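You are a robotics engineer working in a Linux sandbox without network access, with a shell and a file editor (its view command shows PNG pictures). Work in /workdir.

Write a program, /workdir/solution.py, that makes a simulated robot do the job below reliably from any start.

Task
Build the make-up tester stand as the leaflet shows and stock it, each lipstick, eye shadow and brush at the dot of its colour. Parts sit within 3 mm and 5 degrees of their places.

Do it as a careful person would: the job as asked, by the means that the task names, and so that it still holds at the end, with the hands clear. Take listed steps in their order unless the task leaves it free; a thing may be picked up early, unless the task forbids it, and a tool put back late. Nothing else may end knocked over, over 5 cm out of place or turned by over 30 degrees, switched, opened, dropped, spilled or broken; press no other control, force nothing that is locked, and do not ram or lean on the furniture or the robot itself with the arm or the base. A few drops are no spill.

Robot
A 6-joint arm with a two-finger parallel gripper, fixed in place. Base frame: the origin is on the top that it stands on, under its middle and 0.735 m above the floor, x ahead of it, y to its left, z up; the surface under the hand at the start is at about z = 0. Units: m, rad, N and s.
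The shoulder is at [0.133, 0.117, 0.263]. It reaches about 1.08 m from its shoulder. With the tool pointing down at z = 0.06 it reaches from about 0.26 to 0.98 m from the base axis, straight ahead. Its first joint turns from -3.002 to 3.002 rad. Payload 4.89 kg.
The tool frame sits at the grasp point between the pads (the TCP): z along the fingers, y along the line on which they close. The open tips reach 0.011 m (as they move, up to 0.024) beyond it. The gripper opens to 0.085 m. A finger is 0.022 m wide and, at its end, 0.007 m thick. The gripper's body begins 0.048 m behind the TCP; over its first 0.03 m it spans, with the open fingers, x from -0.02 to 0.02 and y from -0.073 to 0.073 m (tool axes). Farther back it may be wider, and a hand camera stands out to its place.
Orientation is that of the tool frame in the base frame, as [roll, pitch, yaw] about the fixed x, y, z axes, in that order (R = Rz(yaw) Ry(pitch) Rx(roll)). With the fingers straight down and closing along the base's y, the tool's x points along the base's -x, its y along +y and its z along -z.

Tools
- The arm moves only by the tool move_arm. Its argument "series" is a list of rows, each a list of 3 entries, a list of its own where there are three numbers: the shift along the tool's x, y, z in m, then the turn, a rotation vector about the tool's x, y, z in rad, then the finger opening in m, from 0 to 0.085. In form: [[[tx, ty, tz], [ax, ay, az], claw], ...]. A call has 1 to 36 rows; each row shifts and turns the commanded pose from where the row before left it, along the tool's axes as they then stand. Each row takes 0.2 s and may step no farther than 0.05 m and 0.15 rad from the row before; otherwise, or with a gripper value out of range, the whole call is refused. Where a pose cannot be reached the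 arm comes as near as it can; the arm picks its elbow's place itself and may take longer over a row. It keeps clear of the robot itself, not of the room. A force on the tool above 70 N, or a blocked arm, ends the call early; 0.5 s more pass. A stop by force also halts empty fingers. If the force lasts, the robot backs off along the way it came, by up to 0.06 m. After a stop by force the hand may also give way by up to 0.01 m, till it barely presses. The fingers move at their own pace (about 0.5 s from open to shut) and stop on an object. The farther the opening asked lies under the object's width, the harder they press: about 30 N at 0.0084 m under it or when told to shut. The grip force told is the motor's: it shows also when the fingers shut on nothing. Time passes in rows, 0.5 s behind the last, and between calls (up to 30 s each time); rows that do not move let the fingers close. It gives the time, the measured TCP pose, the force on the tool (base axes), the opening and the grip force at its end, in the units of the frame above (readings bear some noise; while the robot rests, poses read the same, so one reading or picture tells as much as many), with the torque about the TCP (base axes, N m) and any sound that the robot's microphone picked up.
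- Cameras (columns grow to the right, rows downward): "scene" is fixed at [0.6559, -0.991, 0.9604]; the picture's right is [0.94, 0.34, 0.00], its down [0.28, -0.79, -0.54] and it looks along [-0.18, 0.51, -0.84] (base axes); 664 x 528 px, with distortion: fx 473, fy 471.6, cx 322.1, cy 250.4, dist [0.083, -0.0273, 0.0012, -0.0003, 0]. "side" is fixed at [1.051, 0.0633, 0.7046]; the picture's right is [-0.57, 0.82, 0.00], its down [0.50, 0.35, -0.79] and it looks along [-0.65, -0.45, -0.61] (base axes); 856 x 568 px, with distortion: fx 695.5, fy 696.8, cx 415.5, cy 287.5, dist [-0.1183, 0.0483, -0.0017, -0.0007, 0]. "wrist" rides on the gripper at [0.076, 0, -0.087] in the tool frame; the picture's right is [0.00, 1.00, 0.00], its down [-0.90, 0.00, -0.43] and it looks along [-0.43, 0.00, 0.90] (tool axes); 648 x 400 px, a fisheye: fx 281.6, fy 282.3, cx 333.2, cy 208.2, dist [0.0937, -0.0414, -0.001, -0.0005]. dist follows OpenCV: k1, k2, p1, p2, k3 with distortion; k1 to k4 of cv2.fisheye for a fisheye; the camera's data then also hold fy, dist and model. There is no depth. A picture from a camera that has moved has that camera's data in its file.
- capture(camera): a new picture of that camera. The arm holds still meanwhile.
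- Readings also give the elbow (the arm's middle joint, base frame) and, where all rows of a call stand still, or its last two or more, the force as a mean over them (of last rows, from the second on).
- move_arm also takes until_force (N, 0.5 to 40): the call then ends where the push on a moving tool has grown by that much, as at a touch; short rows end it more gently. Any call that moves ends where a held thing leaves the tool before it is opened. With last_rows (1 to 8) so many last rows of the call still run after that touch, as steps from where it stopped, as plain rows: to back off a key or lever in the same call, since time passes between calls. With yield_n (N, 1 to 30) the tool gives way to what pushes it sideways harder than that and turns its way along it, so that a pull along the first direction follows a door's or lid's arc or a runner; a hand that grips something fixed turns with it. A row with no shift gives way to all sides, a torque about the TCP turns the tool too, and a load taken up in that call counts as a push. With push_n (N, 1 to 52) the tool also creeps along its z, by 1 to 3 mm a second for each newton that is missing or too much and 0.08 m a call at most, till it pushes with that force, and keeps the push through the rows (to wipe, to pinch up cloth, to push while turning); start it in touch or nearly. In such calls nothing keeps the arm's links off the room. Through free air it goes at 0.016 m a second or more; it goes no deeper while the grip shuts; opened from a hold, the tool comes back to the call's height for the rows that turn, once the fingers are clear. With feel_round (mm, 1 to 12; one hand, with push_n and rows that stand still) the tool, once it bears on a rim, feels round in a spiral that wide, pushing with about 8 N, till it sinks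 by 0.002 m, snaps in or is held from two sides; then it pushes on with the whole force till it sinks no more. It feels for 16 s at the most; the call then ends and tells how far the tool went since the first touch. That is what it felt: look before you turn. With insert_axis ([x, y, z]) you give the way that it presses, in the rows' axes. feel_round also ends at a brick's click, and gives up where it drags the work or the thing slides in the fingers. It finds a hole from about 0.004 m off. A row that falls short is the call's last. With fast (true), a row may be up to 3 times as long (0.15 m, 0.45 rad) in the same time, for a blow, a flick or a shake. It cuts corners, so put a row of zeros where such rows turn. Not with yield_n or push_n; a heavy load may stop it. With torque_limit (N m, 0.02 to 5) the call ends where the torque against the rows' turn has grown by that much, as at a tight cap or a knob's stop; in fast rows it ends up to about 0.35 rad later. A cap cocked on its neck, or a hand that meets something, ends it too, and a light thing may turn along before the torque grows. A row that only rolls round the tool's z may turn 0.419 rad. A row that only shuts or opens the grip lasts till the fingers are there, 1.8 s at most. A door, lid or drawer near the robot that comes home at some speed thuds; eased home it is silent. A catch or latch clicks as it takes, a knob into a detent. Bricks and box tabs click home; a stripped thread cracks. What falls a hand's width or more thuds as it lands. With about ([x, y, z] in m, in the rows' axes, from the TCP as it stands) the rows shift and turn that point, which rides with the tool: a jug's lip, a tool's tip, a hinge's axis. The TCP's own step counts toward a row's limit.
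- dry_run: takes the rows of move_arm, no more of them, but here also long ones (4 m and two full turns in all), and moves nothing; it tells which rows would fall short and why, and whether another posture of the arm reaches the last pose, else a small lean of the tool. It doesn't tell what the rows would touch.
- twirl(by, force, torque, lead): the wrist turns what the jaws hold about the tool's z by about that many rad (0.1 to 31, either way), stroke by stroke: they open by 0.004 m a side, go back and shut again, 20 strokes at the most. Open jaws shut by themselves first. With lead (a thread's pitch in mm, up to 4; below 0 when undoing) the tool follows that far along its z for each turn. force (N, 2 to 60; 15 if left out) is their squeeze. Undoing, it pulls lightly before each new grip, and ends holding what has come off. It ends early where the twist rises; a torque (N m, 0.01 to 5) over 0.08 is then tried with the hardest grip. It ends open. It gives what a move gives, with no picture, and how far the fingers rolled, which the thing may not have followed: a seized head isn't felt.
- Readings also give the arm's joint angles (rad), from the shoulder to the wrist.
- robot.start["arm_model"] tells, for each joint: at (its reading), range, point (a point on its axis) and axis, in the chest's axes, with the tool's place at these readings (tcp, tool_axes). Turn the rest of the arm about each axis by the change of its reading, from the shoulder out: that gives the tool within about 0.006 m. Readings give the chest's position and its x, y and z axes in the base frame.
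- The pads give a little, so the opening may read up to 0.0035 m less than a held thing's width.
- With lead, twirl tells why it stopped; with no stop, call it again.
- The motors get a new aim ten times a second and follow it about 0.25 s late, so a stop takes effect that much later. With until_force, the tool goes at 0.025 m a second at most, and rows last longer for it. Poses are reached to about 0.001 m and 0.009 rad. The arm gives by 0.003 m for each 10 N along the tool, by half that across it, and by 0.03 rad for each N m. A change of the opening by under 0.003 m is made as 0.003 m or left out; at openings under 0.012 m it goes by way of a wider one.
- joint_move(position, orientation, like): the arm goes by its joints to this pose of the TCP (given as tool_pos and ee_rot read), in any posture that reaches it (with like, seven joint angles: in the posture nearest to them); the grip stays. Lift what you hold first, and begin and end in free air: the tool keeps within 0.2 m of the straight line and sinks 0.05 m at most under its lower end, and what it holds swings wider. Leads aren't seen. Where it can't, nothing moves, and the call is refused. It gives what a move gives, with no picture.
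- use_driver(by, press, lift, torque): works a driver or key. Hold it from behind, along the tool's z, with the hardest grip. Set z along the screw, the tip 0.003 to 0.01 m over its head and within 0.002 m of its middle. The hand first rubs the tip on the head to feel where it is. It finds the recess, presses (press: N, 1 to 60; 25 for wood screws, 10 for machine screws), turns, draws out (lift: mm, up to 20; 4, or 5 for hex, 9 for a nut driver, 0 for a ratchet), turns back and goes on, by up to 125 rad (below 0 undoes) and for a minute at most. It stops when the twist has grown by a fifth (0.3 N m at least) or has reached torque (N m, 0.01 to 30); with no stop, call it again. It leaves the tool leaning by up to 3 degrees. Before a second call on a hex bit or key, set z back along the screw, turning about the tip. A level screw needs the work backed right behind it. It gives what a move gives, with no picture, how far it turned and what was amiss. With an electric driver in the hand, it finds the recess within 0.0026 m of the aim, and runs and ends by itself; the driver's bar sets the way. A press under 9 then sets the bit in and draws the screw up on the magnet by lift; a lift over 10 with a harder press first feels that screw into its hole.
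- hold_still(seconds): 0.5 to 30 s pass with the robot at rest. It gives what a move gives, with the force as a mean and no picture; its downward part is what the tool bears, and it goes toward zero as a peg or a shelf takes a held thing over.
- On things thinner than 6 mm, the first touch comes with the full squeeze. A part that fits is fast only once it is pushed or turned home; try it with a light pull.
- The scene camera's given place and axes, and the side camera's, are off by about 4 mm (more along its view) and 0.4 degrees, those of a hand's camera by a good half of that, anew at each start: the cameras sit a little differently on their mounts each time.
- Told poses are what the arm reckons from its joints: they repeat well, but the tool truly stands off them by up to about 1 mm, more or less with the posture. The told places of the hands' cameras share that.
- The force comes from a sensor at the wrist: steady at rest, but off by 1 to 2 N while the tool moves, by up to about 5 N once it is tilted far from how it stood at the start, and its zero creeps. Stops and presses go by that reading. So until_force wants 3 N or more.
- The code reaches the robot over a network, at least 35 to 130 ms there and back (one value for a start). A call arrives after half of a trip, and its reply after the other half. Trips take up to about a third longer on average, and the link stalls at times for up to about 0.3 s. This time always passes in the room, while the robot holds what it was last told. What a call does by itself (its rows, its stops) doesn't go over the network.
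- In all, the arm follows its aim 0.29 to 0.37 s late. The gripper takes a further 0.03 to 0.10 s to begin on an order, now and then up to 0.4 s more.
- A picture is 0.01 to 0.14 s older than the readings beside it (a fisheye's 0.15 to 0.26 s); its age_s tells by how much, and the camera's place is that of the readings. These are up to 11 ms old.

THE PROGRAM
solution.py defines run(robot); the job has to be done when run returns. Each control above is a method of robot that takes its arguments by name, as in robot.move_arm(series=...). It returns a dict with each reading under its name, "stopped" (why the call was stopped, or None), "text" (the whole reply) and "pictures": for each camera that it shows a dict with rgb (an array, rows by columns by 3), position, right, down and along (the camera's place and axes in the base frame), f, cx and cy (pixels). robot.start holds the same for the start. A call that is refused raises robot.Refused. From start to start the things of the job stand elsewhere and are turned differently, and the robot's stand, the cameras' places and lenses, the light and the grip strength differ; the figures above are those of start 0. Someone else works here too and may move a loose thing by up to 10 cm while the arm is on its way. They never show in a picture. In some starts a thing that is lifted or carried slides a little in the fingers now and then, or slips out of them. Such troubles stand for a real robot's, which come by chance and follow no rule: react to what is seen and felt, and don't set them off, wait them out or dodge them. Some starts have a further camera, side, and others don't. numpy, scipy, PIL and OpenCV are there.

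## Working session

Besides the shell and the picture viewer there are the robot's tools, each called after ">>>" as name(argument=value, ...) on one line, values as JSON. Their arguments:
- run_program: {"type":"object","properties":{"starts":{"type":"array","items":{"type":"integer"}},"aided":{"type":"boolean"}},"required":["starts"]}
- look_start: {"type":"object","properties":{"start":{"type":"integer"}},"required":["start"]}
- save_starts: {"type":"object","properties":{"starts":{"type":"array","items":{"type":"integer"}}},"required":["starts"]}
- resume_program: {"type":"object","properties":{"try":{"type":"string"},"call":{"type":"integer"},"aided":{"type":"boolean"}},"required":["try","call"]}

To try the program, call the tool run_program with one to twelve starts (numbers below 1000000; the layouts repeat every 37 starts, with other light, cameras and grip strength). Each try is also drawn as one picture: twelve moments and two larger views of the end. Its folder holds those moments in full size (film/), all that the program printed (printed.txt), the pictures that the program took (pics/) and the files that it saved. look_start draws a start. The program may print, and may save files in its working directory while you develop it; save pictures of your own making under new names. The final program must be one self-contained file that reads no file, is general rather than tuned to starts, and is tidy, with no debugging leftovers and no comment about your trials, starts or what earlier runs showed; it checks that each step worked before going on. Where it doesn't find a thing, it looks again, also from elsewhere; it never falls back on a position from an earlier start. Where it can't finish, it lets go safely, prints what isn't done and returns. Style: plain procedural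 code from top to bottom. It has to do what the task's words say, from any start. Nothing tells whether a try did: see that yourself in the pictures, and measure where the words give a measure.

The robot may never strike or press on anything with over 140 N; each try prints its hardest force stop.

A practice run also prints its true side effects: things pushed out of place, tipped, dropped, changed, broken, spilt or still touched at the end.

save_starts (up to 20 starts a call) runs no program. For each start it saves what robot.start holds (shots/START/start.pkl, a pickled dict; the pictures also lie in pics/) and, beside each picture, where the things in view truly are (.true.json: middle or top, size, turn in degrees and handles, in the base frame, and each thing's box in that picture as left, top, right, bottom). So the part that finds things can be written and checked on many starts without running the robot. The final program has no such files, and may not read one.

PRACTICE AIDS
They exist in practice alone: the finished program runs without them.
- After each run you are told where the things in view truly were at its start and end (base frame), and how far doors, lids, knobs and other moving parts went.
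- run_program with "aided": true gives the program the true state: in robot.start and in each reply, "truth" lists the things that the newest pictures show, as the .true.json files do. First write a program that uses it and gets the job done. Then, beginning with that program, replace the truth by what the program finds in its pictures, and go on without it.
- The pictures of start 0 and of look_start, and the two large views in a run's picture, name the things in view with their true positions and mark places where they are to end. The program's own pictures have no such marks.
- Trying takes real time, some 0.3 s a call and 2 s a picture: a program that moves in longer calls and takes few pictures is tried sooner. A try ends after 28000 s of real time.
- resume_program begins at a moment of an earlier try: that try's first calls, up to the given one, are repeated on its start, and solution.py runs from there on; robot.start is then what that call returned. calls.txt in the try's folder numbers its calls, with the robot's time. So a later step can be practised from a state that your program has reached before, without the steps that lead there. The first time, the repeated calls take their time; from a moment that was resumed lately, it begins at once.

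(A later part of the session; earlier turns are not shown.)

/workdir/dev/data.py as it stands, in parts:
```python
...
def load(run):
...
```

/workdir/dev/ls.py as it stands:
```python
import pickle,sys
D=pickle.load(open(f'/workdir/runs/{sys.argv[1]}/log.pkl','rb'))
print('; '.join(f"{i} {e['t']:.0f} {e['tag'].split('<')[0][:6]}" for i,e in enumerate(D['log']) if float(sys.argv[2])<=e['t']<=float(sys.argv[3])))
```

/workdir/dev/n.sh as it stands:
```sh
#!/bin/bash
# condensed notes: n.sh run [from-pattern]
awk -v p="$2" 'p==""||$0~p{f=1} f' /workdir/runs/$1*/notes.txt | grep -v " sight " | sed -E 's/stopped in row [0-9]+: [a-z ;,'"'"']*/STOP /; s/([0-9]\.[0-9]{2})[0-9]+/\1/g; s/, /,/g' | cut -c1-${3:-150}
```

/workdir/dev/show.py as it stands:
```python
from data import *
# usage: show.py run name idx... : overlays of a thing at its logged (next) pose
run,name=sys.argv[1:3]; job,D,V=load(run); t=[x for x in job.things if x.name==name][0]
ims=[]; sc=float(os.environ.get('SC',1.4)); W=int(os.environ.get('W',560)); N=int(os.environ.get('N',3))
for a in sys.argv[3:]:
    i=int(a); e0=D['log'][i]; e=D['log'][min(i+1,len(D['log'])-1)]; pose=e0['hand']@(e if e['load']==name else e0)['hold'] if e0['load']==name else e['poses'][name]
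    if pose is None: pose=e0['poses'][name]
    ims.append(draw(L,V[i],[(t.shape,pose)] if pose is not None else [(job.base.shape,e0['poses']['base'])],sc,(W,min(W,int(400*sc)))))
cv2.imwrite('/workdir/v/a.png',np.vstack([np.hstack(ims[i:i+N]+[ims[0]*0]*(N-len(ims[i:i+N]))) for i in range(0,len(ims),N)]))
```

>>> run_program(starts=[60,61,62,63,64,65,66,67,68,69,70,71])

```text
start 60: the program ran to its end; ended at 880 s after 430 calls; force stops 0; side effects: none; picture: runs/018_start60/film.png
truly, at the start (base frame, m): tester stand base middle [0.365, -0.46, 0.012], turned 89.0 degrees; lipstick riser middle [0.475, -0.778, 0.018], turned 88.0 degrees; beige lipstick middle [0.34, -0.14, 0.04], turned 90.0 degrees; pink lipstick middle [0.263, -0.144, 0.04], turned 43.0 degrees; orange lipstick middle [0.34, -0.07, 0.04], turned 90.0 degrees; red lipstick middle [0.267, -0.198, 0.04], turned -91.0 degrees; purple lipstick middle [0.314, -0.264, 0.04], turned -178.0 degrees; brown lipstick middle [0.228, -0.049, 0.036], turned 0.0 degrees; blue eye shadow middle [0.469, -0.116, 0.013], turned 142.0 degrees; teal eye shadow middle [0.361, -0.204, 0.013], turned 145.0 degrees; green eye shadow middle [0.389, -0.032, 0.013], turned -123.0 degrees; yellow eye shadow middle [0.463, -0.18, 0.013], turned 90.0 degrees; grey eye shadow middle [0.396, -0.131, 0.013], turned -97.0 degrees; bronzer brush middle [0.355, -0.718, 0.071], turned 88.0 degrees; blush brush middle [0.357, -0.668, 0.067], turned 88.0 degrees; eye brush middle [0.353, -0.768, 0.062], turned 88.0 degrees
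truly, at the end (base frame, m): tester stand base middle [0.365, -0.46, 0.012], turned 89.0 degrees; lipstick riser middle [0.356, -0.482, 0.031], turned 89.0 degrees; beige lipstick middle [0.355, -0.564, 0.066], turned -16.0 degrees; pink lipstick middle [0.355, -0.532, 0.066], turned 11.0 degrees; orange lipstick middle [0.356, -0.498, 0.066], turned 179.0 degrees; red lipstick middle [0.357, -0.466, 0.066], turned -137.0 degrees; purple lipstick middle [0.358, -0.432, 0.066], turned 91.0 degrees; brown lipstick middle [0.358, -0.4, 0.066], turned 88.0 degrees; blue eye shadow middle [0.418, -0.564, 0.026], turned 66.0 degrees; teal eye shadow middle [0.42, -0.513, 0.026], turned -171.0 degrees; green eye shadow middle [0.421, -0.462, 0.026], turned -79.0 degrees; yellow eye shadow middle [0.422, -0.41, 0.026], turned -107.0 degrees; grey eye shadow middle [0.423, -0.36, 0.026], turned -39.0 degrees; bronzer brush middle [0.306, -0.348, 0.072], turned -169.0 degrees; blush brush middle [0.342, -0.35, 0.068], turned 87.0 degrees; eye brush middle [0.378, -0.35, 0.063], turned 27.0 degrees
The stand is built and stocked.

start 61: the program ran to its end; ended at 931 s after 434 calls; force stops 10, the hardest at 149 N; side effects: none; picture: runs/018_start61/film.png
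truly, at the start (base frame, m): tester stand base middle [0.537, -0.03, 0.012], turned 136.0 degrees; lipstick riser middle [0.345, -0.316, 0.018], turned 43.0 degrees; beige lipstick middle [0.698, 0.19, 0.04], turned 3.0 degrees; pink lipstick middle [0.606, 0.281, 0.036], turned 91.0 degrees; orange lipstick middle [0.756, 0.255, 0.04], turned 106.0 degrees; red lipstick middle [0.573, 0.206, 0.04], turned -130.0 degrees; purple lipstick middle [0.616, 0.151, 0.04], turned 48.0 degrees; brown lipstick middle [0.58, 0.391, 0.036], turned -119.0 degrees; blue eye shadow middle [0.817, 0.156, 0.013], turned 127.0 degrees; teal eye shadow middle [0.693, 0.092, 0.013], turned 139.0 degrees; green eye shadow middle [0.81, 0.237, 0.013], turned 45.0 degrees; yellow eye shadow middle [0.793, 0.104, 0.013], turned -46.0 degrees; grey eye shadow middle [0.753, 0.18, 0.013], turned 45.0 degrees; bronzer brush middle [0.301, -0.188, 0.071], turned 43.0 degrees; blush brush middle [0.338, -0.154, 0.067], turned 43.0 degrees; eye brush middle [0.264, -0.222, 0.062], turned 43.0 degrees
truly, at the end (base frame, m): tester stand base middle [0.537, -0.03, 0.012], turned 136.0 degrees; lipstick riser middle [0.547, -0.051, 0.031], turned -44.0 degrees; beige lipstick middle [0.606, -0.108, 0.066], turned -100.0 degrees; pink lipstick middle [0.582, -0.085, 0.066], turned 47.0 degrees; orange lipstick middle [0.558, -0.062, 0.066], turned 62.0 degrees; red lipstick middle [0.619, 0.076, 0.012], turned 110.0 degrees; purple lipstick middle [0.511, -0.016, 0.066], turned -41.0 degrees; brown lipstick middle [0.487, 0.006, 0.066], turned -163.0 degrees; blue eye shadow middle [0.817, 0.156, 0.013], turned 127.0 degrees; teal eye shadow middle [0.693, 0.092, 0.013], turned 139.0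 degrees; green eye shadow middle [0.81, 0.237, 0.013], turned 45.0 degrees; yellow eye shadow middle [0.793, 0.104, 0.013], turned -46.0 degrees; grey eye shadow middle [0.753, 0.18, 0.013], turned 45.0 degrees; bronzer brush middle [0.301, -0.188, 0.071], turned 43.0 degrees; blush brush middle [0.338, -0.154, 0.067], turned 43.0 degrees; eye brush middle [0.264, -0.222, 0.062], turned 43.0 degrees
Stopped: a step of the leaflet could not be finished
Not done: red lipstick, blue eye shadow, teal eye shadow, green eye shadow, yellow eye shadow, grey eye shadow, left post, right post, mirror, header, eye brush, blush brush, bronzer brush

start 62: the program ran to its end; ended at 1017 s after 490 calls; force stops 0; side effects: none; picture: runs/018_start62/film.png
truly, at the start (base frame, m): tester stand base middle [0.421, -0.501, 0.012], turned 26.0 degrees; lipstick riser middle [0.455, -0.864, 0.018], turned 84.0 degrees; beige lipstick middle [0.35, -0.167, 0.04], turned 169.0 degrees; pink lipstick middle [0.268, -0.192, 0.04], turned 25.0 degrees; orange lipstick middle [0.332, -0.133, 0.04], turned 4.0 degrees; red lipstick middle [0.249, -0.246, 0.04], turned -143.0 degrees; purple lipstick middle [0.337, -0.206, 0.04], turned 36.0 degrees; brown lipstick middle [0.242, -0.098, 0.04], turned 69.0 degrees; blue eye shadow middle [0.45, -0.135, 0.013], turned 91.0 degrees; teal eye shadow middle [0.394, -0.256, 0.013], turned 91.0 degrees; green eye shadow middle [0.391, -0.084, 0.013], turned 41.0 degrees; yellow eye shadow middle [0.452, -0.215, 0.013], turned 91.0 degrees; grey eye shadow middle [0.393, -0.176, 0.013], turned 91.0 degrees; bronzer brush middle [0.339, -0.796, 0.071], turned 84.0 degrees; blush brush middle [0.344, -0.746,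 0.067], turned 84.0 degrees; eye brush middle [0.333, -0.845, 0.062], turned 84.0 degrees
truly, at the end (base frame, m): tester stand base middle [0.421, -0.501, 0.012], turned 26.0 degrees; lipstick riser middle [0.398, -0.503, 0.031], turned 26.0 degrees; beige lipstick middle [0.325, -0.539, 0.066], turned 105.0 degrees; pink lipstick middle [0.354, -0.525, 0.066], turned 66.0 degrees; orange lipstick middle [0.383, -0.51, 0.066], turned 29.0 degrees; red lipstick middle [0.413, -0.496, 0.066], turned -72.0 degrees; purple lipstick middle [0.443, -0.483, 0.066], turned 78.0 degrees; brown lipstick middle [0.473, -0.468, 0.066], turned 120.0 degrees; blue eye shadow middle [0.354, -0.596, 0.026], turned 57.0 degrees; teal eye shadow middle [0.399, -0.573, 0.026], turned 12.0 degrees; green eye shadow middle [0.445, -0.551, 0.026], turned 17.0 degrees; yellow eye shadow middle [0.491, -0.53, 0.026], turned 88.0 degrees; grey eye shadow middle [0.537, -0.507, 0.026], turned 99.0 degrees; bronzer brush middle [0.494, -0.397, 0.072], turned 154.0 degrees; blush brush middle [0.508, -0.43, 0.068], turned 79.0 degrees; eye brush middle [0.524, -0.462, 0.063], turned -116.0 degrees
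The stand is built and stocked.

start 63: the program ran to its end; ended at 935 s after 431 calls; force stops 0; side effects: none; picture: runs/018_start63/film.png
truly, at the start (base frame, m): tester stand base middle [0.425, -0.432, 0.012], turned 179.0 degrees; lipstick riser middle [0.466, -0.752, 0.018], turned -92.0 degrees; beige lipstick middle [0.336, -0.157, 0.04], turned -79.0 degrees; pink lipstick middle [0.285, -0.14, 0.04], turned 90.0 degrees; orange lipstick middle [0.346, -0.09, 0.04], turned 101.0 degrees; red lipstick middle [0.225, -0.209, 0.036], turned -89.0 degrees; purple lipstick middle [0.311, -0.236, 0.04], turned 124.0 degrees; brown lipstick middle [0.225, -0.092, 0.036], turned 47.0 degrees; blue eye shadow middle [0.484, -0.12, 0.013], turned 81.0 degrees; teal eye shadow middle [0.405, -0.22, 0.013], turned 90.0 degrees; green eye shadow middle [0.402, -0.017, 0.013], turned 53.0 degrees; yellow eye shadow middle [0.467, -0.2, 0.013], turned 177.0 degrees; grey eye shadow middle [0.405, -0.14, 0.013], turned 90.0 degrees; bronzer brush middle [0.325, -0.701, 0.071], turned 93.0 degrees; blush brush middle [0.323, -0.651, 0.067], turned 93.0 degrees; eye brush middle [0.328, -0.751, 0.062], turned 93.0 degrees
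truly, at the end (base frame, m): tester stand base middle [0.425, -0.432, 0.012], turned 179.0 degrees; lipstick riser middle [0.447, -0.44, 0.031], turned 179.0 degrees; beige lipstick middle [0.529, -0.441, 0.066], turned -110.0 degrees; pink lipstick middle [0.496, -0.441, 0.066], turned -45.0 degrees; orange lipstick middle [0.464, -0.441, 0.066], turned 101.0 degrees; red lipstick middle [0.431, -0.441, 0.066], turned -59.0 degrees; purple lipstick middle [0.398, -0.44, 0.066], turned 139.0 degrees; brown lipstick middle [0.365, -0.44, 0.066], turned 77.0 degrees; blue eye shadow middle [0.528, -0.376, 0.026], turned -9.0 degrees; teal eye shadow middle [0.477, -0.376, 0.026], turned 45.0 degrees; green eye shadow middle [0.426, -0.376, 0.026], turned 173.0 degrees; yellow eye shadow middle [0.375, -0.375, 0.026], turned -153.0 degrees; grey eye shadow middle [0.323, -0.374, 0.026], turned 59.0 degrees; bronzer brush middle [0.315, -0.492, 0.072], turned 123.0 degrees; blush brush middle [0.315, -0.457, 0.068], turned -57.0 degrees; eye brush middle [0.315, -0.42, 0.063], turned 33.0 degrees
The stand is built and stocked.

start 64: the program ran to its end; ended at 1649 s after 797 calls; force stops 0; side effects: none; picture: runs/018_start64/film.png
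truly, at the start (base frame, m): tester stand base middle [0.644, 0.034, 0.012], turned -34.0 degrees; lipstick riser middle [0.433, -0.219, 0.018], turned 55.0 degrees; beige lipstick middle [0.778, 0.297, 0.04], turned 45.0 degrees; pink lipstick middle [0.679, 0.357, 0.036], turned 19.0 degrees; orange lipstick middle [0.794, 0.338, 0.04], turned -178.0 degrees; red lipstick middle [0.689, 0.287, 0.04], turned 45.0 degrees; purple lipstick middle [0.702, 0.22, 0.04], turned -150.0 degrees; brown lipstick middle [0.794, 0.41, 0.04], turned -75.0 degrees; blue eye shadow middle [0.893, 0.239, 0.013], turned 45.0 degrees; teal eye shadow middle [0.767, 0.195, 0.013], turned 45.0 degrees; green eye shadow middle [0.874, 0.36, 0.013], turned 131.0 degrees; yellow eye shadow middle [0.836, 0.182, 0.013], turned 45.0 degrees; grey eye shadow middle [0.798, 0.252, 0.013], turned -73.0 degrees; bronzer brush middle [0.364, -0.104, 0.071], turned 55.0 degrees; blush brush middle [0.393, -0.063, 0.067], turned 55.0 degrees; eye brush middle [0.336, -0.145, 0.062], turned 55.0 degrees
truly, at the end (base frame, m): tester stand base middle [0.644, 0.034, 0.012], turned -34.0 degrees; lipstick riser middle [0.631, 0.052, 0.031], turned 146.0 degrees; beige lipstick middle [0.561, 0.098, 0.066], turned 115.0 degrees; pink lipstick middle [0.589, 0.079, 0.066], turned 105.0 degrees; orange lipstick middle [0.616, 0.061, 0.066], turned 117.0 degrees; red lipstick middle [0.644, 0.043, 0.066], turned 100.0 degrees; purple lipstick middle [0.671, 0.025, 0.066], turned 177.0 degrees; brown lipstick middle [0.699, 0.006, 0.066], turned -110.0 degrees; blue eye shadow middle [0.528, 0.044, 0.026], turned 56.0 degrees; teal eye shadow middle [0.571, 0.016, 0.026], turned -33.0 degrees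; green eye shadow middle [0.613, -0.013, 0.026], turned -173.0 degrees; yellow eye shadow middle [0.656, -0.04, 0.026], turned 146.0 degrees; grey eye shadow middle [0.699, -0.069, 0.026], turned -109.0 degrees; bronzer brush middle [0.771, 0.024, 0.072], turned 36.0 degrees; blush brush middle [0.75, -0.005, 0.068], turned -83.0 degrees; eye brush middle [0.73, -0.035, 0.063], turned 20.0 degrees
Stopped: a step of the leaflet could not be finished
Not done: header

start 65: the program ran to its end; ended at 908 s after 440 calls; force stops 0; side effects: none; picture: runs/018_start65/film.png
truly, at the start (base frame, m): tester stand base middle [0.521, -0.053, 0.012], turned 155.0 degrees; lipstick riser middle [0.338, -0.332, 0.018], turned 39.0 degrees; beige lipstick middle [0.678, 0.192, 0.04], turned 7.0 degrees; pink lipstick middle [0.666, 0.297, 0.04], turned 134.0 degrees; orange lipstick middle [0.725, 0.272, 0.04], turned 50.0 degrees; red lipstick middle [0.619, 0.216, 0.04], turned 45.0 degrees; purple lipstick middle [0.67, 0.143, 0.04], turned -9.0 degrees; brown lipstick middle [0.756, 0.332, 0.04], turned 10.0 degrees; blue eye shadow middle [0.822, 0.168, 0.013], turned 45.0 degrees; teal eye shadow middle [0.704, 0.091, 0.013], turned -168.0 degrees; green eye shadow middle [0.81, 0.237, 0.013], turned 45.0 degrees; yellow eye shadow middle [0.766, 0.111, 0.013], turned 45.0 degrees; grey eye shadow middle [0.754, 0.199, 0.013], turned 65.0 degrees; bronzer brush middle [0.304, -0.202, 0.071], turned 39.0 degrees; blush brush middle [0.343, -0.171, 0.067], turned 39.0 degrees; eye brush middle [0.265, -0.233, 0.062], turned 39.0 degrees
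truly, at the end (base frame, m): tester stand base middle [0.521, -0.053, 0.012], turned 155.0 degrees; lipstick riser middle [0.538, -0.07, 0.031], turned -25.0 degrees; beige lipstick middle [0.613, -0.106, 0.066], turned -79.0 degrees; pink lipstick middle [0.583, -0.091, 0.066], turned -177.0 degrees; orange lipstick middle [0.553, -0.078, 0.066], turned 9.0 degrees; red lipstick middle [0.523, -0.063, 0.066], turned 20.0 degrees; purple lipstick middle [0.493, -0.049, 0.066], turned -35.0 degrees; brown lipstick middle [0.464, -0.035, 0.066], turned -15.0 degrees; blue eye shadow middle [0.638, -0.046, 0.026], turned -101.0 degrees; teal eye shadow middle [0.592, -0.025, 0.026], turned -87.0 degrees; green eye shadow middle [0.545, -0.002, 0.026], turned -70.0 degrees; yellow eye shadow middle [0.499, 0.019, 0.026], turned 124.0 degrees; grey eye shadow middle [0.453, 0.041, 0.026], turned 10.0 degrees; bronzer brush middle [0.396, -0.062, 0.072], turned -77.0 degrees; blush brush middle [0.411, -0.03, 0.068], turned 164.0 degrees; eye brush middle [0.427, 0.003, 0.063], turned 133.0 degrees
The stand is built and stocked.

start 66: the program ran to its end; ended at 873 s after 441 calls; force stops 0; side effects: none; picture: runs/018_start66/film.png
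truly, at the start (base frame, m): tester stand base middle [0.591, 0.048, 0.012], turned -39.0 degrees; lipstick riser middle [0.451, -0.227, 0.018], turned 36.0 degrees; beige lipstick middle [0.774, 0.254, 0.04], turned 156.0 degrees; pink lipstick middle [0.714, 0.339, 0.04], turned 157.0 degrees; orange lipstick middle [0.827, 0.346, 0.04], turned 45.0 degrees; red lipstick middle [0.63, 0.259, 0.04], turned -27.0 degrees; purple lipstick middle [0.675, 0.216, 0.04], turned -43.0 degrees; brown lipstick middle [0.788, 0.385, 0.04], turned 45.0 degrees; blue eye shadow middle [0.893, 0.238, 0.013], turned 45.0 degrees; teal eye shadow middle [0.765, 0.171, 0.013], turned -53.0 degrees; green eye shadow middle [0.88, 0.308, 0.013], turned 45.0 degrees; yellow eye shadow middle [0.837, 0.182, 0.013], turned 45.0 degrees; grey eye shadow middle [0.834, 0.263, 0.013], turned 159.0 degrees; bronzer brush middle [0.423, -0.095, 0.071], turned 36.0 degrees; blush brush middle [0.464, -0.065, 0.067], turned 36.0 degrees; eye brush middle [0.383, -0.124, 0.062], turned 36.0 degrees
truly, at the end (base frame, m): tester stand base middle [0.591, 0.048, 0.012], turned -39.0 degrees; lipstick riser middle [0.579, 0.068, 0.031], turned 142.0 degrees; beige lipstick middle [0.514, 0.119, 0.066], turned 73.0 degrees; pink lipstick middle [0.539, 0.099, 0.066], turned 119.0 degrees; orange lipstick middle [0.565, 0.078, 0.066], turned 6.0 degrees; red lipstick middle [0.592, 0.057, 0.066], turned -66.0 degrees; purple lipstick middle [0.618, 0.037, 0.066], turned -81.0 degrees; brown lipstick middle [0.643, 0.016, 0.066], turned 7.0 degrees; blue eye shadow middle [0.476, 0.067, 0.026], turned 51.0 degrees; teal eye shadow middle [0.515, 0.036, 0.026], turned -137.0 degrees; green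 eye shadow middle [0.556, 0.004, 0.026], turned 96.0 degrees; yellow eye shadow middle [0.596, -0.028, 0.026], turned -39.0 degrees; grey eye shadow middle [0.636, -0.06, 0.026], turned 120.0 degrees; bronzer brush middle [0.716, 0.029, 0.072], turned 42.0 degrees; blush brush middle [0.693, 0.0, 0.068], turned -138.0 degrees; eye brush middle [0.67, -0.028, 0.063], turned -3.0 degrees
The stand is built and stocked.

start 67: the program ran to its end; ended at 1050 s after 519 calls; force stops 0; side effects: none; picture: runs/018_start67/film.png
truly, at the start (base frame, m): tester stand base middle [0.551, -0.047, 0.012], turned 123.0 degrees; lipstick riser middle [0.356, -0.3, 0.018], turned 51.0 degrees; beige lipstick middle [0.678, 0.188, 0.04], turned -128.0 degrees; pink lipstick middle [0.673, 0.284, 0.04], turned -23.0 degrees; orange lipstick middle [0.748, 0.28, 0.04], turned 49.0 degrees; red lipstick middle [0.591, 0.231, 0.04], turned -102.0 degrees; purple lipstick middle [0.619, 0.136, 0.04], turned 4.0 degrees; brown lipstick middle [0.723, 0.314, 0.04], turned 168.0 degrees; blue eye shadow middle [0.821, 0.177, 0.013], turned 49.0 degrees; teal eye shadow middle [0.722, 0.128, 0.013], turned -32.0 degrees; green eye shadow middle [0.804, 0.245, 0.013], turned 49.0 degrees; yellow eye shadow middle [0.785, 0.11, 0.013], turned 100.0 degrees; grey eye shadow middle [0.748, 0.208, 0.013], turned 75.0 degrees; bronzer brush middle [0.295, -0.18, 0.071], turned 51.0 degrees; blush brush middle [0.326, -0.141, 0.067], turned 51.0 degrees; eye brush middle [0.263, -0.22, 0.062], turned 51.0 degrees
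truly, at the end (base frame, m): tester stand base middle [0.551, -0.047, 0.012], turned 123.0 degrees; lipstick riser middle [0.557, -0.07, 0.031], turned 123.0 degrees; beige lipstick middle [0.601, -0.139, 0.066], turned 145.0 degrees; pink lipstick middle [0.584, -0.112, 0.066], turned -80.0 degrees; orange lipstick middle [0.566, -0.084, 0.066], turned 67.0 degrees; red lipstick middle [0.547, -0.056, 0.066], turned -159.0 degrees; purple lipstick middle [0.529, -0.029, 0.066], turned -53.0 degrees; brown lipstick middle [0.511, -0.002, 0.066], turned 111.0 degrees; blue eye shadow middle [0.654, -0.102, 0.026], turned 24.0 degrees; teal eye shadow middle [0.626, -0.06, 0.026], turned 16.0 degrees; green eye shadow middle [0.598, -0.017, 0.026], turned 23.0 degrees; yellow eye shadow middle [0.57, 0.026, 0.026], turned 148.0 degrees; grey eye shadow middle [0.542, 0.069, 0.026], turned 94.0 degrees; bronzer brush middle [0.439, 0.01, 0.072], turned 159.0 degrees; blush brush middle [0.469, 0.031, 0.068], turned -141.0 degrees; eye brush middle [0.499, 0.05, 0.063], turned 114.0 degrees
The stand is built and stocked.

start 68: the program ran to its end; ended at 838 s after 411 calls; force stops 0; side effects: none; picture: runs/018_start68/film.png
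truly, at the start (base frame, m): tester stand base middle [0.344, -0.442, 0.012], turned 87.0 degrees; lipstick riser middle [0.524, -0.622, 0.014], turned -75.0 degrees; beige lipstick middle [0.363, -0.125, 0.04], turned 78.0 degrees; pink lipstick middle [0.285, -0.14, 0.04], turned 90.0 degrees; orange lipstick middle [0.34, -0.07, 0.04], turned 90.0 degrees; red lipstick middle [0.275, -0.189, 0.04], turned -156.0 degrees; purple lipstick middle [0.341, -0.158, 0.04], turned 5.0 degrees; brown lipstick middle [0.26, -0.081, 0.04], turned -170.0 degrees; blue eye shadow middle [0.463, -0.1, 0.013], turned 90.0 degrees; teal eye shadow middle [0.41, -0.257, 0.013], turned -175.0 degrees; green eye shadow middle [0.405, -0.06, 0.013], turned 90.0 degrees; yellow eye shadow middle [0.463, -0.18, 0.013], turned 90.0 degrees; grey eye shadow middle [0.405, -0.14, 0.013], turned 90.0 degrees; bronzer brush middle [0.329, -0.704, 0.071], turned 87.0 degrees; blush brush middle [0.331, -0.655, 0.067], turned 87.0 degrees; eye brush middle [0.326, -0.754, 0.062], turned 87.0 degrees
truly, at the end (base frame, m): tester stand base middle [0.344, -0.442, 0.012], turned 87.0 degrees; lipstick riser middle [0.334, -0.464, 0.031], turned -93.0 degrees; beige lipstick middle [0.33, -0.546, 0.066], turned 0.0 degrees; pink lipstick middle [0.332, -0.514, 0.066], turned 147.0 degrees; orange lipstick middle [0.334, -0.481, 0.066], turned 162.0 degrees; red lipstick middle [0.336, -0.448, 0.066], turned 171.0 degrees; purple lipstick middle [0.337, -0.414, 0.066], turned -88.0 degrees; brown lipstick middle [0.338, -0.382, 0.066], turned 126.0 degrees; blue eye shadow middle [0.394, -0.547, 0.026], turned 42.0 degrees; teal eye shadow middle [0.397, -0.496, 0.026], turned -133.0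 degrees; green eye shadow middle [0.399, -0.445, 0.026], turned 132.0 degrees; yellow eye shadow middle [0.402, -0.394, 0.026], turned 117.0 degrees; grey eye shadow middle [0.405, -0.344, 0.026], turned 147.0 degrees; bronzer brush middle [0.288, -0.329, 0.072], turned 114.0 degrees; blush brush middle [0.324, -0.331, 0.068], turned 68.0 degrees; eye brush middle [0.359, -0.333, 0.063], turned 53.0 degrees
The stand is built and stocked.

start 69: the program ran to its end; ended at 1002 s after 472 calls; force stops 0; side effects: none; picture: runs/018_start69/film.png
truly, at the start (base frame, m): tester stand base middle [0.374, -0.426, 0.012], turned -168.0 degrees; lipstick riser middle [0.459, -0.727, 0.018], turned -90.0 degrees; beige lipstick middle [0.357, -0.153, 0.04], turned 141.0 degrees; pink lipstick middle [0.259, -0.131, 0.04], turned -110.0 degrees; orange lipstick middle [0.34, -0.07, 0.04], turned 90.0 degrees; red lipstick middle [0.254, -0.209, 0.04], turned 169.0 degrees; purple lipstick middle [0.327, -0.257, 0.04], turned 15.0 degrees; brown lipstick middle [0.285, -0.07, 0.04], turned 90.0 degrees; blue eye shadow middle [0.463, -0.1, 0.013], turned 90.0 degrees; teal eye shadow middle [0.392, -0.205, 0.013], turned -113.0 degrees; green eye shadow middle [0.4, -0.017, 0.013], turned 146.0 degrees; yellow eye shadow middle [0.463, -0.18, 0.013], turned 90.0 degrees; grey eye shadow middle [0.405, -0.14, 0.013], turned 90.0 degrees; bronzer brush middle [0.32, -0.715, 0.071], turned 91.0 degrees; blush brush middle [0.319, -0.665, 0.067], turned 91.0 degrees; eye brush middle [0.321, -0.765, 0.062], turned 91.0 degrees
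truly, at the end (base frame, m): tester stand base middle [0.374, -0.426, 0.012], turned -168.0 degrees; lipstick riser middle [0.397, -0.429, 0.031], turned -168.0 degrees; beige lipstick middle [0.478, -0.413, 0.066], turned 167.0 degrees; pink lipstick middle [0.446, -0.419, 0.066], turned 142.0 degrees; orange lipstick middle [0.414, -0.426, 0.066], turned 101.0 degrees; red lipstick middle [0.381, -0.433, 0.066], turned 61.0 degrees; purple lipstick middle [0.349, -0.44, 0.066], turned 42.0 degrees; brown lipstick middle [0.317, -0.447, 0.066], turned 117.0 degrees; blue eye shadow middle [0.463, -0.35, 0.026], turned 146.0 degrees; teal eye shadow middle [0.413, -0.36, 0.026], turned -177.0 degrees; green eye shadow middle [0.363, -0.371, 0.026], turned -172.0 degrees; yellow eye shadow middle [0.313, -0.382, 0.026], turned 26.0 degrees; grey eye shadow middle [0.263, -0.392, 0.026], turned 87.0 degrees; bronzer brush middle [0.279, -0.508, 0.072], turned -16.0 degrees; blush brush middle [0.272, -0.474, 0.068], turned -77.0 degrees; eye brush middle [0.265, -0.438, 0.063], turned -32.0 degrees
The stand is built and stocked.

start 70: the program ran to its end; ended at 914 s after 444 calls; force stops 0; side effects: none; picture: runs/018_start70/film.png
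truly, at the start (base frame, m): tester stand base middle [0.499, -0.001, 0.012], turned 40.0 degrees; lipstick riser middle [0.36, -0.31, 0.018], turned 44.0 degrees; beige lipstick middle [0.694, 0.203, 0.04], turned 167.0 degrees; pink lipstick middle [0.629, 0.261, 0.04], turned 150.0 degrees; orange lipstick middle [0.756, 0.276, 0.04], turned 45.0 degrees; red lipstick middle [0.556, 0.232, 0.036], turned -101.0 degrees; purple lipstick middle [0.608, 0.167, 0.04], turned -87.0 degrees; brown lipstick middle [0.686, 0.296, 0.04], turned -155.0 degrees; blue eye shadow middle [0.81, 0.161, 0.013], turned -66.0 degrees; teal eye shadow middle [0.696, 0.124, 0.013], turned 45.0 degrees; green eye shadow middle [0.816, 0.283, 0.013], turned 55.0 degrees; yellow eye shadow middle [0.766, 0.111, 0.013], turned 45.0 degrees; grey eye shadow middle [0.753, 0.181, 0.013], turned 45.0 degrees; bronzer brush middle [0.316, -0.183, 0.071], turned 44.0 degrees; blush brush middle [0.352, -0.148, 0.067], turned 44.0 degrees; eye brush middle [0.279, -0.217, 0.062], turned 44.0 degrees
truly, at the end (base frame, m): tester stand base middle [0.499, -0.001, 0.012], turned 40.0 degrees; lipstick riser middle [0.478, -0.009, 0.031], turned 40.0 degrees; beige lipstick middle [0.414, -0.062, 0.066], turned -153.0 degrees; pink lipstick middle [0.44, -0.041, 0.066], turned -170.0 degrees; orange lipstick middle [0.465, -0.02, 0.066], turned 85.0 degrees; red lipstick middle [0.49, 0.001, 0.066], turned -61.0 degrees; purple lipstick middle [0.516, 0.022, 0.066], turned -47.0 degrees; brown lipstick middle [0.54, 0.044, 0.066], turned -114.0 degrees; blue eye shadow middle [0.457, -0.11, 0.026], turned 19.0 degrees; teal eye shadow middle [0.496, -0.077, 0.026], turned -5.0 degrees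; green eye shadow middle [0.535, -0.044, 0.026], turned -56.0 degrees; yellow eye shadow middle [0.574, -0.011, 0.026], turned 40.0 degrees; grey eye shadow middle [0.613, 0.022, 0.026], turned 85.0 degrees; bronzer brush middle [0.543, 0.118, 0.072], turned 143.0 degrees; blush brush middle [0.566, 0.09, 0.068], turned 69.0 degrees; eye brush middle [0.59, 0.062, 0.063], turned 72.0 degrees
The stand is built and stocked.

start 71: the program ran to its end; ended at 929 s after 430 calls; force stops 0; side effects: none; picture: runs/018_start71/film.png
truly, at the start (base frame, m): tester stand base middle [0.496, 0.001, 0.012], turned 38.0 degrees; lipstick riser middle [0.324, -0.34, 0.018], turned 43.0 degrees; beige lipstick middle [0.714, 0.219, 0.04], turned -53.0 degrees; pink lipstick middle [0.668, 0.295, 0.04], turned -18.0 degrees; orange lipstick middle [0.751, 0.279, 0.04], turned 45.0 degrees; red lipstick middle [0.578, 0.206, 0.04], turned 108.0 degrees; purple lipstick middle [0.65, 0.229, 0.04], turned 9.0 degrees; brown lipstick middle [0.724, 0.332, 0.04], turned -117.0 degrees; blue eye shadow middle [0.829, 0.177, 0.013], turned -22.0 degrees; teal eye shadow middle [0.67, 0.109, 0.013], turned -69.0 degrees; green eye shadow middle [0.841, 0.259, 0.013], turned 161.0 degrees; yellow eye shadow middle [0.76, 0.114, 0.013], turned 45.0 degrees; grey eye shadow middle [0.747, 0.183, 0.013], turned 45.0 degrees; bronzer brush middle [0.279, -0.212, 0.071], turned 43.0 degrees; blush brush middle [0.315, -0.178, 0.067], turned 43.0 degrees; eye brush middle [0.243, -0.247, 0.062], turned 43.0 degrees
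truly, at the end (base frame, m): tester stand base middle [0.496, 0.001, 0.012], turned 38.0 degrees; lipstick riser middle [0.474, -0.007, 0.031], turned 38.0 degrees; beige lipstick middle [0.409, -0.057, 0.066], turned -134.0 degrees; pink lipstick middle [0.436, -0.038, 0.066], turned 5.0 degrees; orange lipstick middle [0.462, -0.016, 0.066], turned -37.0 degrees; red lipstick middle [0.488, 0.004, 0.066], turned 145.0 degrees; purple lipstick middle [0.514, 0.024, 0.066], turned 48.0 degrees; brown lipstick middle [0.54, 0.045, 0.066], turned -80.0 degrees; blue eye shadow middle [0.451, -0.106, 0.026], turned 61.0 degrees; teal eye shadow middle [0.49, -0.075, 0.026], turned -120.0 degrees; green eye shadow middle [0.53, -0.043, 0.026], turned -114.0 degrees; yellow eye shadow middle [0.57, -0.012, 0.026], turned 38.0 degrees; grey eye shadow middle [0.61, 0.02, 0.026], turned 83.0 degrees; bronzer brush middle [0.279, -0.213, 0.071], turned 43.0 degrees; blush brush middle [0.316, -0.178, 0.067], turned 43.0 degrees; eye brush middle [0.243, -0.247, 0.062], turned 43.0 degrees
Stopped: a step of the leaflet could not be finished
Not done: mirror, header, eye brush, blush brush, bronzer brush
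```

```bash
cd /workdir; cat /tmp/ps2.txt; dev/n.sh 018_start61 "===== red" 230 | head -90
```

```text
1 14s pink lipstick:3.5
6 108s mirror:4.1
16 59s blush brush:2.3 bronzer brush:2.3
19 16s mirror:2.0
24 29s mirror:2.6
26 42s blush brush:2.4
 275.1 ===== red lipstick
 279.5 confirm red lipstick [0.54,0.15,0.0] 0.46 0.79 0.79
 283.0 confirm red lipstick [0.14,0.13,0.0] 0.50 0.71 0.71
 283.0 confirm red lipstick [-0.15,-0.08,0.23] 0.44 0.73 0.73
 283.0 plan red lipstick 0.03 0.0 [0.0,0.0,43.39] 0.03 at [572.76,206.13,4.07] [0.00,0.00]
 290.9 grip None [-0.31,-0.46,0.46] 0.01 18.0 [0.0,0.1,0.5]
 292.8 lifted 0.01 0.0
 295.0 STOPPED STOP 
 295.0 DROP red lipstick [0.56,0.03,0.09]
 296.3 visit [0.56,0.04,0.0]
 309.0 confirm purple lipstick [-0.37,-0.25,-1.26] 0.55 0.72 0.72
 309.0 confirm teal eye shadow [-0.62,-0.08,-0.21] 0.58 0.60 0.49
 309.0 visit [0.35,-0.14,0.0]
 320.3 confirm left post [-0.66,1.08,0.27] 0.53 0.83 0.54
 320.3 confirm right post [-0.77,0.21,-0.37] 0.60 0.66 0.37
 320.3 confirm mirror [2.27,-0.86,-0.74] 0.3 0.62 0.44
 320.3 confirm header [-0.59,0.14,1.02] 0.74 0.76 0.71
 320.3 confirm eye brush [0.11,0.08,1.28] 0.66 0.74 0.56
 320.3 confirm blush brush [0.41,-0.37,1.11] 0.60 0.80 0.66
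 320.3 confirm bronzer brush [0.28,-0.71,1.15] 0.66 0.60 0.48
 320.3 visit [0.75,0.09,0.0]
 333.3 confirm purple lipstick [0.30,0.18,1.07] 0.54 0.67 0.67
 333.3 confirm blue eye shadow [-0.09,0.32,-0.65] 0.82 0.74 0.74
 333.3 confirm teal eye shadow [0.60,0.30,0.33] 0.60 0.91 0.91
 333.3 confirm green eye shadow [-0.00,0.74,-0.19] 0.84 0.75 0.60
 333.3 confirm yellow eye shadow [-0.11,0.29,0.15] 0.89 0.79 0.79
 333.3 confirm grey eye shadow [-0.20,0.22,0.22] 0.93 0.87 0.87
 333.3 visit [0.53,0.21,0.0]
 348.1 confirm purple lipstick [-1.05,0.02,0.50] 0.59 0.68 0.64
 348.1 confirm brown lipstick [-0.34,0.12,0.17] 0.65 0.77 0.51
 348.1 confirm teal eye shadow [-0.35,-1.13,-0.99] 0.67 0.71 0.48
 348.1 visit [0.56,0.04,0.0]
 361.6 confirm purple lipstick [0.62,-0.28,-1.32] 0.61 0.68 0.68
 361.6 confirm teal eye shadow [-0.61,0.83,1.53] 0.59 0.60 0.49
 361.6 visit [0.60,0.39,0.0]
 374.6 confirm brown lipstick [-0.34,0.59,-0.48] 0.57 0.70 0.70
 374.6 visit [0.75,0.09,0.0]
 384.9 confirm purple lipstick [0.25,0.33,0.68] 0.60 0.65 0.65
 384.9 confirm blue eye shadow [-0.08,0.06,0.24] 0.88 0.78 0.78
 384.9 confirm teal eye shadow [0.70,0.38,-0.61] 0.68 0.92 0.92
 384.9 confirm green eye shadow [-0.09,0.21,-0.12] 0.91 0.74 0.60
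 384.9 confirm yellow eye shadow [-0.11,0.14,-0.33] 0.92 0.79 0.79
 384.9 confirm grey eye shadow [-0.10,0.11,0.03] 0.90 0.87 0.87
 384.9 visit [0.53,0.21,0.0]
 399.8 confirm purple lipstick [-0.87,0.31,0.87] 0.56 0.66 0.62
 399.8 confirm brown lipstick [0.49,-0.14,-0.05] 0.63 0.78 0.52
 399.8 confirm teal eye shadow [-0.40,-1.23,-1.23] 0.65 0.71 0.48
 399.8 confirm grey eye shadow [-0.82,-0.06,0.45] 0.95 0.73 0.48
 399.8 visit [0.32,0.09,0.0]
 412.9 visit [0.32,-0.15,0.0]
 424.8 confirm left post [-0.13,-0.99,0.51] 0.38 0.70 0.57
 424.8 confirm right post [-0.03,0.48,0.57] 0.68 0.83 0.47
 424.8 confirm mirror [-1.03,-2.41,0.27] 0.3 0.67 0.53
 424.8 confirm header [0.05,-0.88,-1.79] 0.64 0.67 0.61
 424.8 confirm eye brush [-0.17,-0.97,-0.61] 0.53 0.77 0.61
 424.8 confirm blush brush [-0.08,0.70,-0.08] 0.61 0.76 0.59
 424.8 confirm bronzer brush [0.06,0.97,0.26] 0.52 0.71 0.56
 424.8 visit [0.53,-0.28,0.0]
 437.0 visit [0.75,-0.15,0.0]
 447.4 visit [0.99,0.11,0.0]
 459.8 confirm blue eye shadow [0.37,0.17,-0.23] 0.90 0.80 0.80
 459.8 confirm green eye shadow [0.12,-0.14,-0.26] 0.96 0.82 0.82
 459.8 confirm yellow eye shadow [0.62,0.28,0.25] 0.95 0.79 0.57
 459.8 visit [0.81,0.35,0.0]
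 470.6 confirm blue eye shadow [-1.16,-0.52,0.17] 0.87 0.75 0.26
 470.6 confirm green eye shadow [-0.85,-0.01,0.19] 0.75 0.84 0.71
 470.6 confirm grey eye shadow [0.43,0.49,-1.06] 0.89 0.87 0.54
 470.6 visit [0.25,0.35,0.0]
 486.8 visit [0.08,0.11,0.0]
 503.9 STOPPED STOP 149 N (the readings are from after the stop); the commanded pose is now the measured one
 504.5 STOPPED STOP 90 N (the readings are from after the stop); the commanded pose is now the measured one
 507.7 STOPPED STOP 90 N (the readings are from after the stop); the commanded pose is now the measured one
 512.5 STOPPED STOP 87 N (the readings are from after the stop); the commanded pose is now the measured one
 518.3 STOPPED STOP 90 N (the readings are from after the stop); the commanded pose is now the measured one
 518.3 visit [0.08,-0.17,0.0]
 532.7 SHORT (np.float64(0.00),np.float64(0.01)) [-1.38,-0.69,0.0,2.55,1.81,1.86,-1.37] t: 532.7 tool_pos: [0.15,-0.17,0.24] ee_rot: [-3.13,-0.29,3.13] wrist_force: [-0.4,1.2,-0.1] mean force: [-0.27,0.64,-0.49] ft_torque: [-0.19,
 542.2 confirm left post [-0.42,-0.77,0.47] 0.51 0.67 0.24
 542.2 confirm right post [0.15,-0.67,-0.33] 0.62 0.87 0.57
 542.2 confirm mirror [-0.01,-0.59,-0.09] 0.3 0.72 0.41
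 542.2 confirm eye brush [-0.55,0.07,-0.17] 0.63 0.75 0.19
 542.2 visit [0.25,-0.41,0.0]
 553.3 confirm left post [0.71,-0.20,-0.65] 0.45 0.78 0.64
 553.3 confirm right post [0.29,-0.11,0.43] 0.43 0.75 0.62
 553.3 confirm header [0.76,0.44,0.59] 0.74 0.76 0.63
 553.3 confirm eye brush [0.69,-1.33,-0.01] 0.52 0.76 0.53
 553.3 ===== purple lipstick
 560.7 confirm purple lipstick [0.54,0.27,-0.00] 0.54 0.63 0.63
 564.2 confirm purple lipstick [-0.17,-0.73,-0.00] 0.61 0.54 0.54
 564.2 confirm purple lipstick [0.33,0.11,-1.06] 0.52 0.59 0.59
 564.2 plan purple lipstick 0.03 0.0 [0.0,0.0,43.39] 0.03 at [615.62,150.22,4.13] [0.00,-0.00]
```

View /workdir/runs/018_start61/film.png

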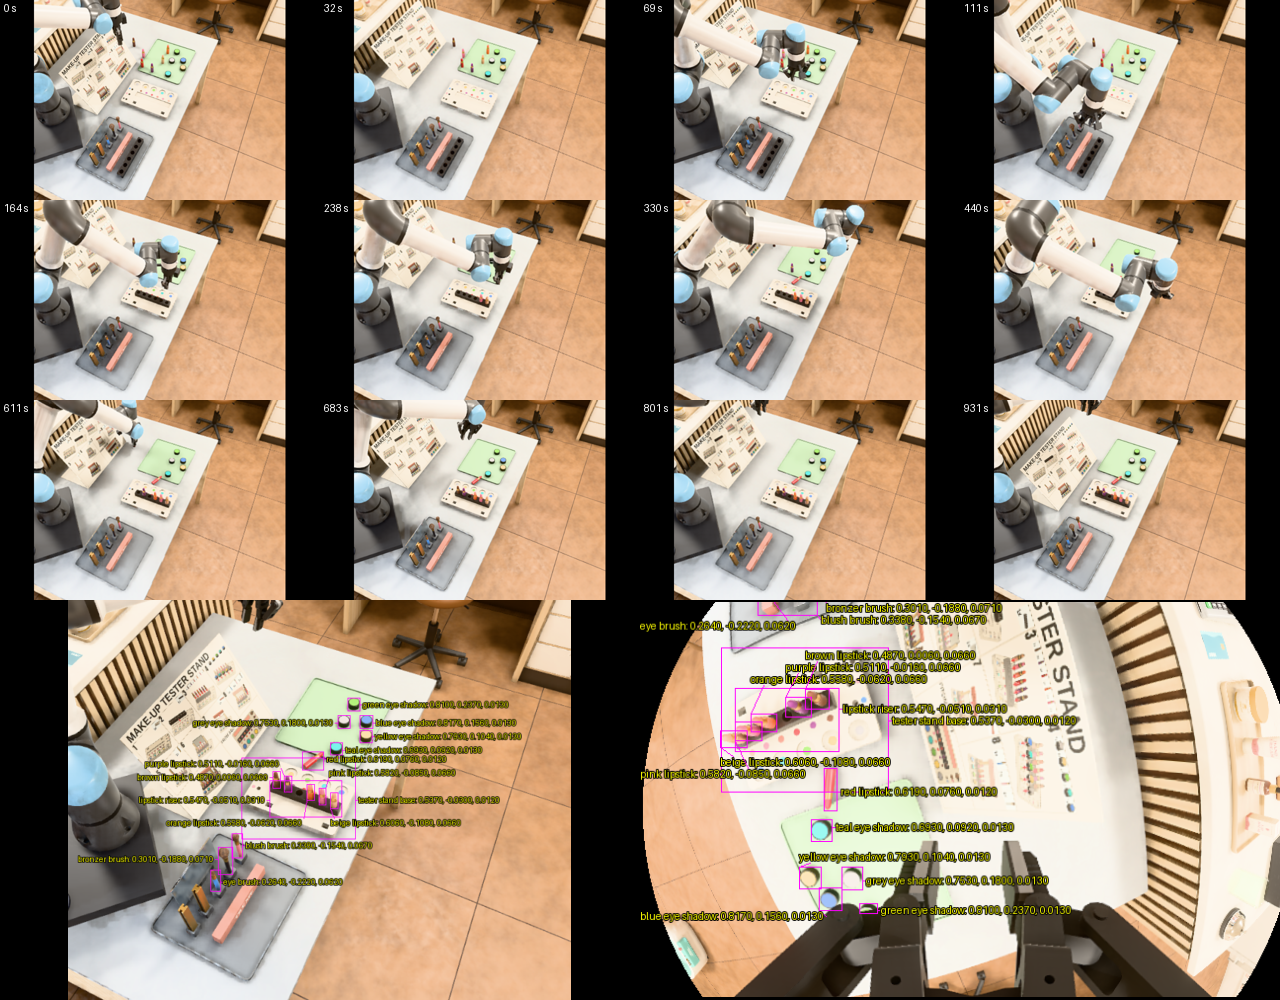

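```bash
cd /workdir; grep -E "sight" runs/018_start61/notes.txt | awk '$1>296 && $1<362' | cut -c1-150 | head -30; python3 dev/ls.py 018_start61 296 312; python3 dev/ls.py 018_start61 480 545; sed -n '/ 48[0-9]\./,/ 52[0-9]\./p' runs/018_start61/calls.txt | head -30
```

```text
 309.0 sight red lipstick [0.5921, 0.0636, 0.0372] 0.9987 0.1235 0.1308 0.3931 0.3931
 309.0 sight red lipstick [0.6144, 0.074, 0.0121] -0.0266 0.2185 0.0763 0.4319 0.4319
 309.0 sight red lipstick [0.619, 0.0753, 0.0127] 0.0621 0.1556 0.0904 0.8949 0.8949
 309.0 sight red lipstick [0.619, 0.0753, 0.0127] 0.0621 0.1542 0.0904 0.8969 0.8969
 320.3 sight red lipstick [0.611, 0.0727, 0.0113] -0.0003 0.1584 0.1631 0.5262 0.3044
 333.3 sight red lipstick [0.6196, 0.0758, 0.0125] 0.055 0.1778 0.0963 0.8237 0.8237
 333.3 sight red lipstick [0.618, 0.0748, 0.0128] 0.006 0.1757 0.0869 0.4045 0.4045
 348.1 sight red lipstick [0.6379, 0.0791, 0.0138] -0.0001 0.4571 0.0681 0.4465 0.3428
 348.1 sight red lipstick [0.6182, 0.076, 0.014] 0.0094 0.418 0.082 0.8554 0.6101
 348.1 sight red lipstick [0.5986, 0.0689, 0.0131] 0.0082 0.2219 0.0749 0.585 0.3321
 361.6 sight red lipstick [0.6165, 0.0739, 0.0125] -0.0095 0.1766 0.0722 0.4415 0.4425
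 361.6 sight red lipstick [0.6189, 0.0752, 0.0134] 0.0679 0.1412 0.079 0.9248 0.9248
 361.6 sight red lipstick [0.6189, 0.0752, 0.0134] 0.0676 0.1313 0.079 0.9224 0.9224
44 300 view_f; 45 305 view_f; 46 309 view_f
87 480 view_f; 88 487 view_f; 89 491 view_f; 90 501 view_f; 91 535 view_f; 92 538 view_f; 93 542 view_f
235 480.5 s move_arm
236 480.5 s capture
237 486.8 s move_arm
238 486.9 s capture
239 491.3 s move_arm
240 491.4 s capture
241 500.2 s move_arm
242 501.3 s move_arm
243 501.4 s capture
244 503.9 s move_arm
245 504.5 s move_arm
246 507.7 s move_arm
247 512.5 s move_arm
248 518.3 s move_arm
249 527.2 s move_arm
```

```bash
cd /workdir; python3 dev/show.py 018_start61 "red lipstick" 44 45 46 89 90 91; python3 - <<'E'
import pickle,numpy as np
np.set_printoptions(precision=3,suppress=True)
D=pickle.load(open('runs/018_start61/log.pkl','rb'))
for i in (88,89,90,91): print(i,D['log'][i]['hand'])
print(D['log'][90]['poses']['leaflet'])
E
grep STOPPED runs/018_start61/notes.txt | cut -c1-200
```

```text
88 [[-0.713 -0.416 -0.565  0.399]
 [-0.501  0.865 -0.005  0.363]
 [ 0.491  0.28  -0.825  0.199]
 [ 0.     0.     0.     1.   ]]
89 [[-0.825  0.003 -0.565  0.225]
 [-0.     1.     0.005  0.12 ]
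 [ 0.565  0.005 -0.825  0.199]
 [ 0.     0.     0.     1.   ]]
90 [[ 0.412 -0.866  0.282  0.006]
 [-0.712 -0.499 -0.494  0.244]
 [ 0.569  0.003 -0.822  0.198]
 [ 0.     0.     0.     1.   ]]
91 [[-0.957 -0.003 -0.291  0.16 ]
 [-0.002  1.    -0.004 -0.177]
 [ 0.291 -0.003 -0.957  0.233]
 [ 0.     0.     0.     1.   ]]
[[ 0.727 -0.595 -0.343  0.388]
 [ 0.686  0.625  0.372  0.295]
 [-0.007 -0.506  0.862  0.006]
 [ 0.     0.     0.     1.   ]]
 295.0 STOPPED stopped in row 9: the held thing left the tool; the commanded pose is now the measured one
 503.9 STOPPED stopped in row 9: the force on the tool passed its limit at 149 N (the readings are from after the stop); the commanded pose is now the measured one
 504.5 STOPPED stopped in row 1: the force on the tool passed its limit at 90 N (the readings are from after the stop); the commanded pose is now the measured one
 507.7 STOPPED stopped in row 13: the force on the tool passed its limit at 90 N (the readings are from after the stop); the commanded pose is now the measured one
 512.5 STOPPED stopped in row 19: the force on the tool passed its limit at 87 N (the readings are from after the stop); the commanded pose is now the measured one
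 518.3 STOPPED stopped in row 24: the force on the tool passed its limit at 90 N (the readings are from after the stop); the commanded pose is now the measured one
 840.8 STOPPED stopped in row 8: the force on the tool passed its limit at 70 N (the readings are from after the stop); the commanded pose is now the measured one
 842.5 STOPPED stopped in row 6: the force on the tool passed its limit at 90 N (the readings are from after the stop); the commanded pose is now the measured one
 846.2 STOPPED stopped in row 16: the force on the tool passed its limit at 105 N (the readings are from after the stop); the commanded pose is now the measured one
 850.6 STOPPED stopped in row 20: the force on the tool passed its limit at 88 N (the readings are from after the stop); the commanded pose is now the measured one
 855.9 STOPPED stopped in row 24: the force on the tool passed its limit at 88 N (the readings are from after the stop); the commanded pose is now the measured one
```

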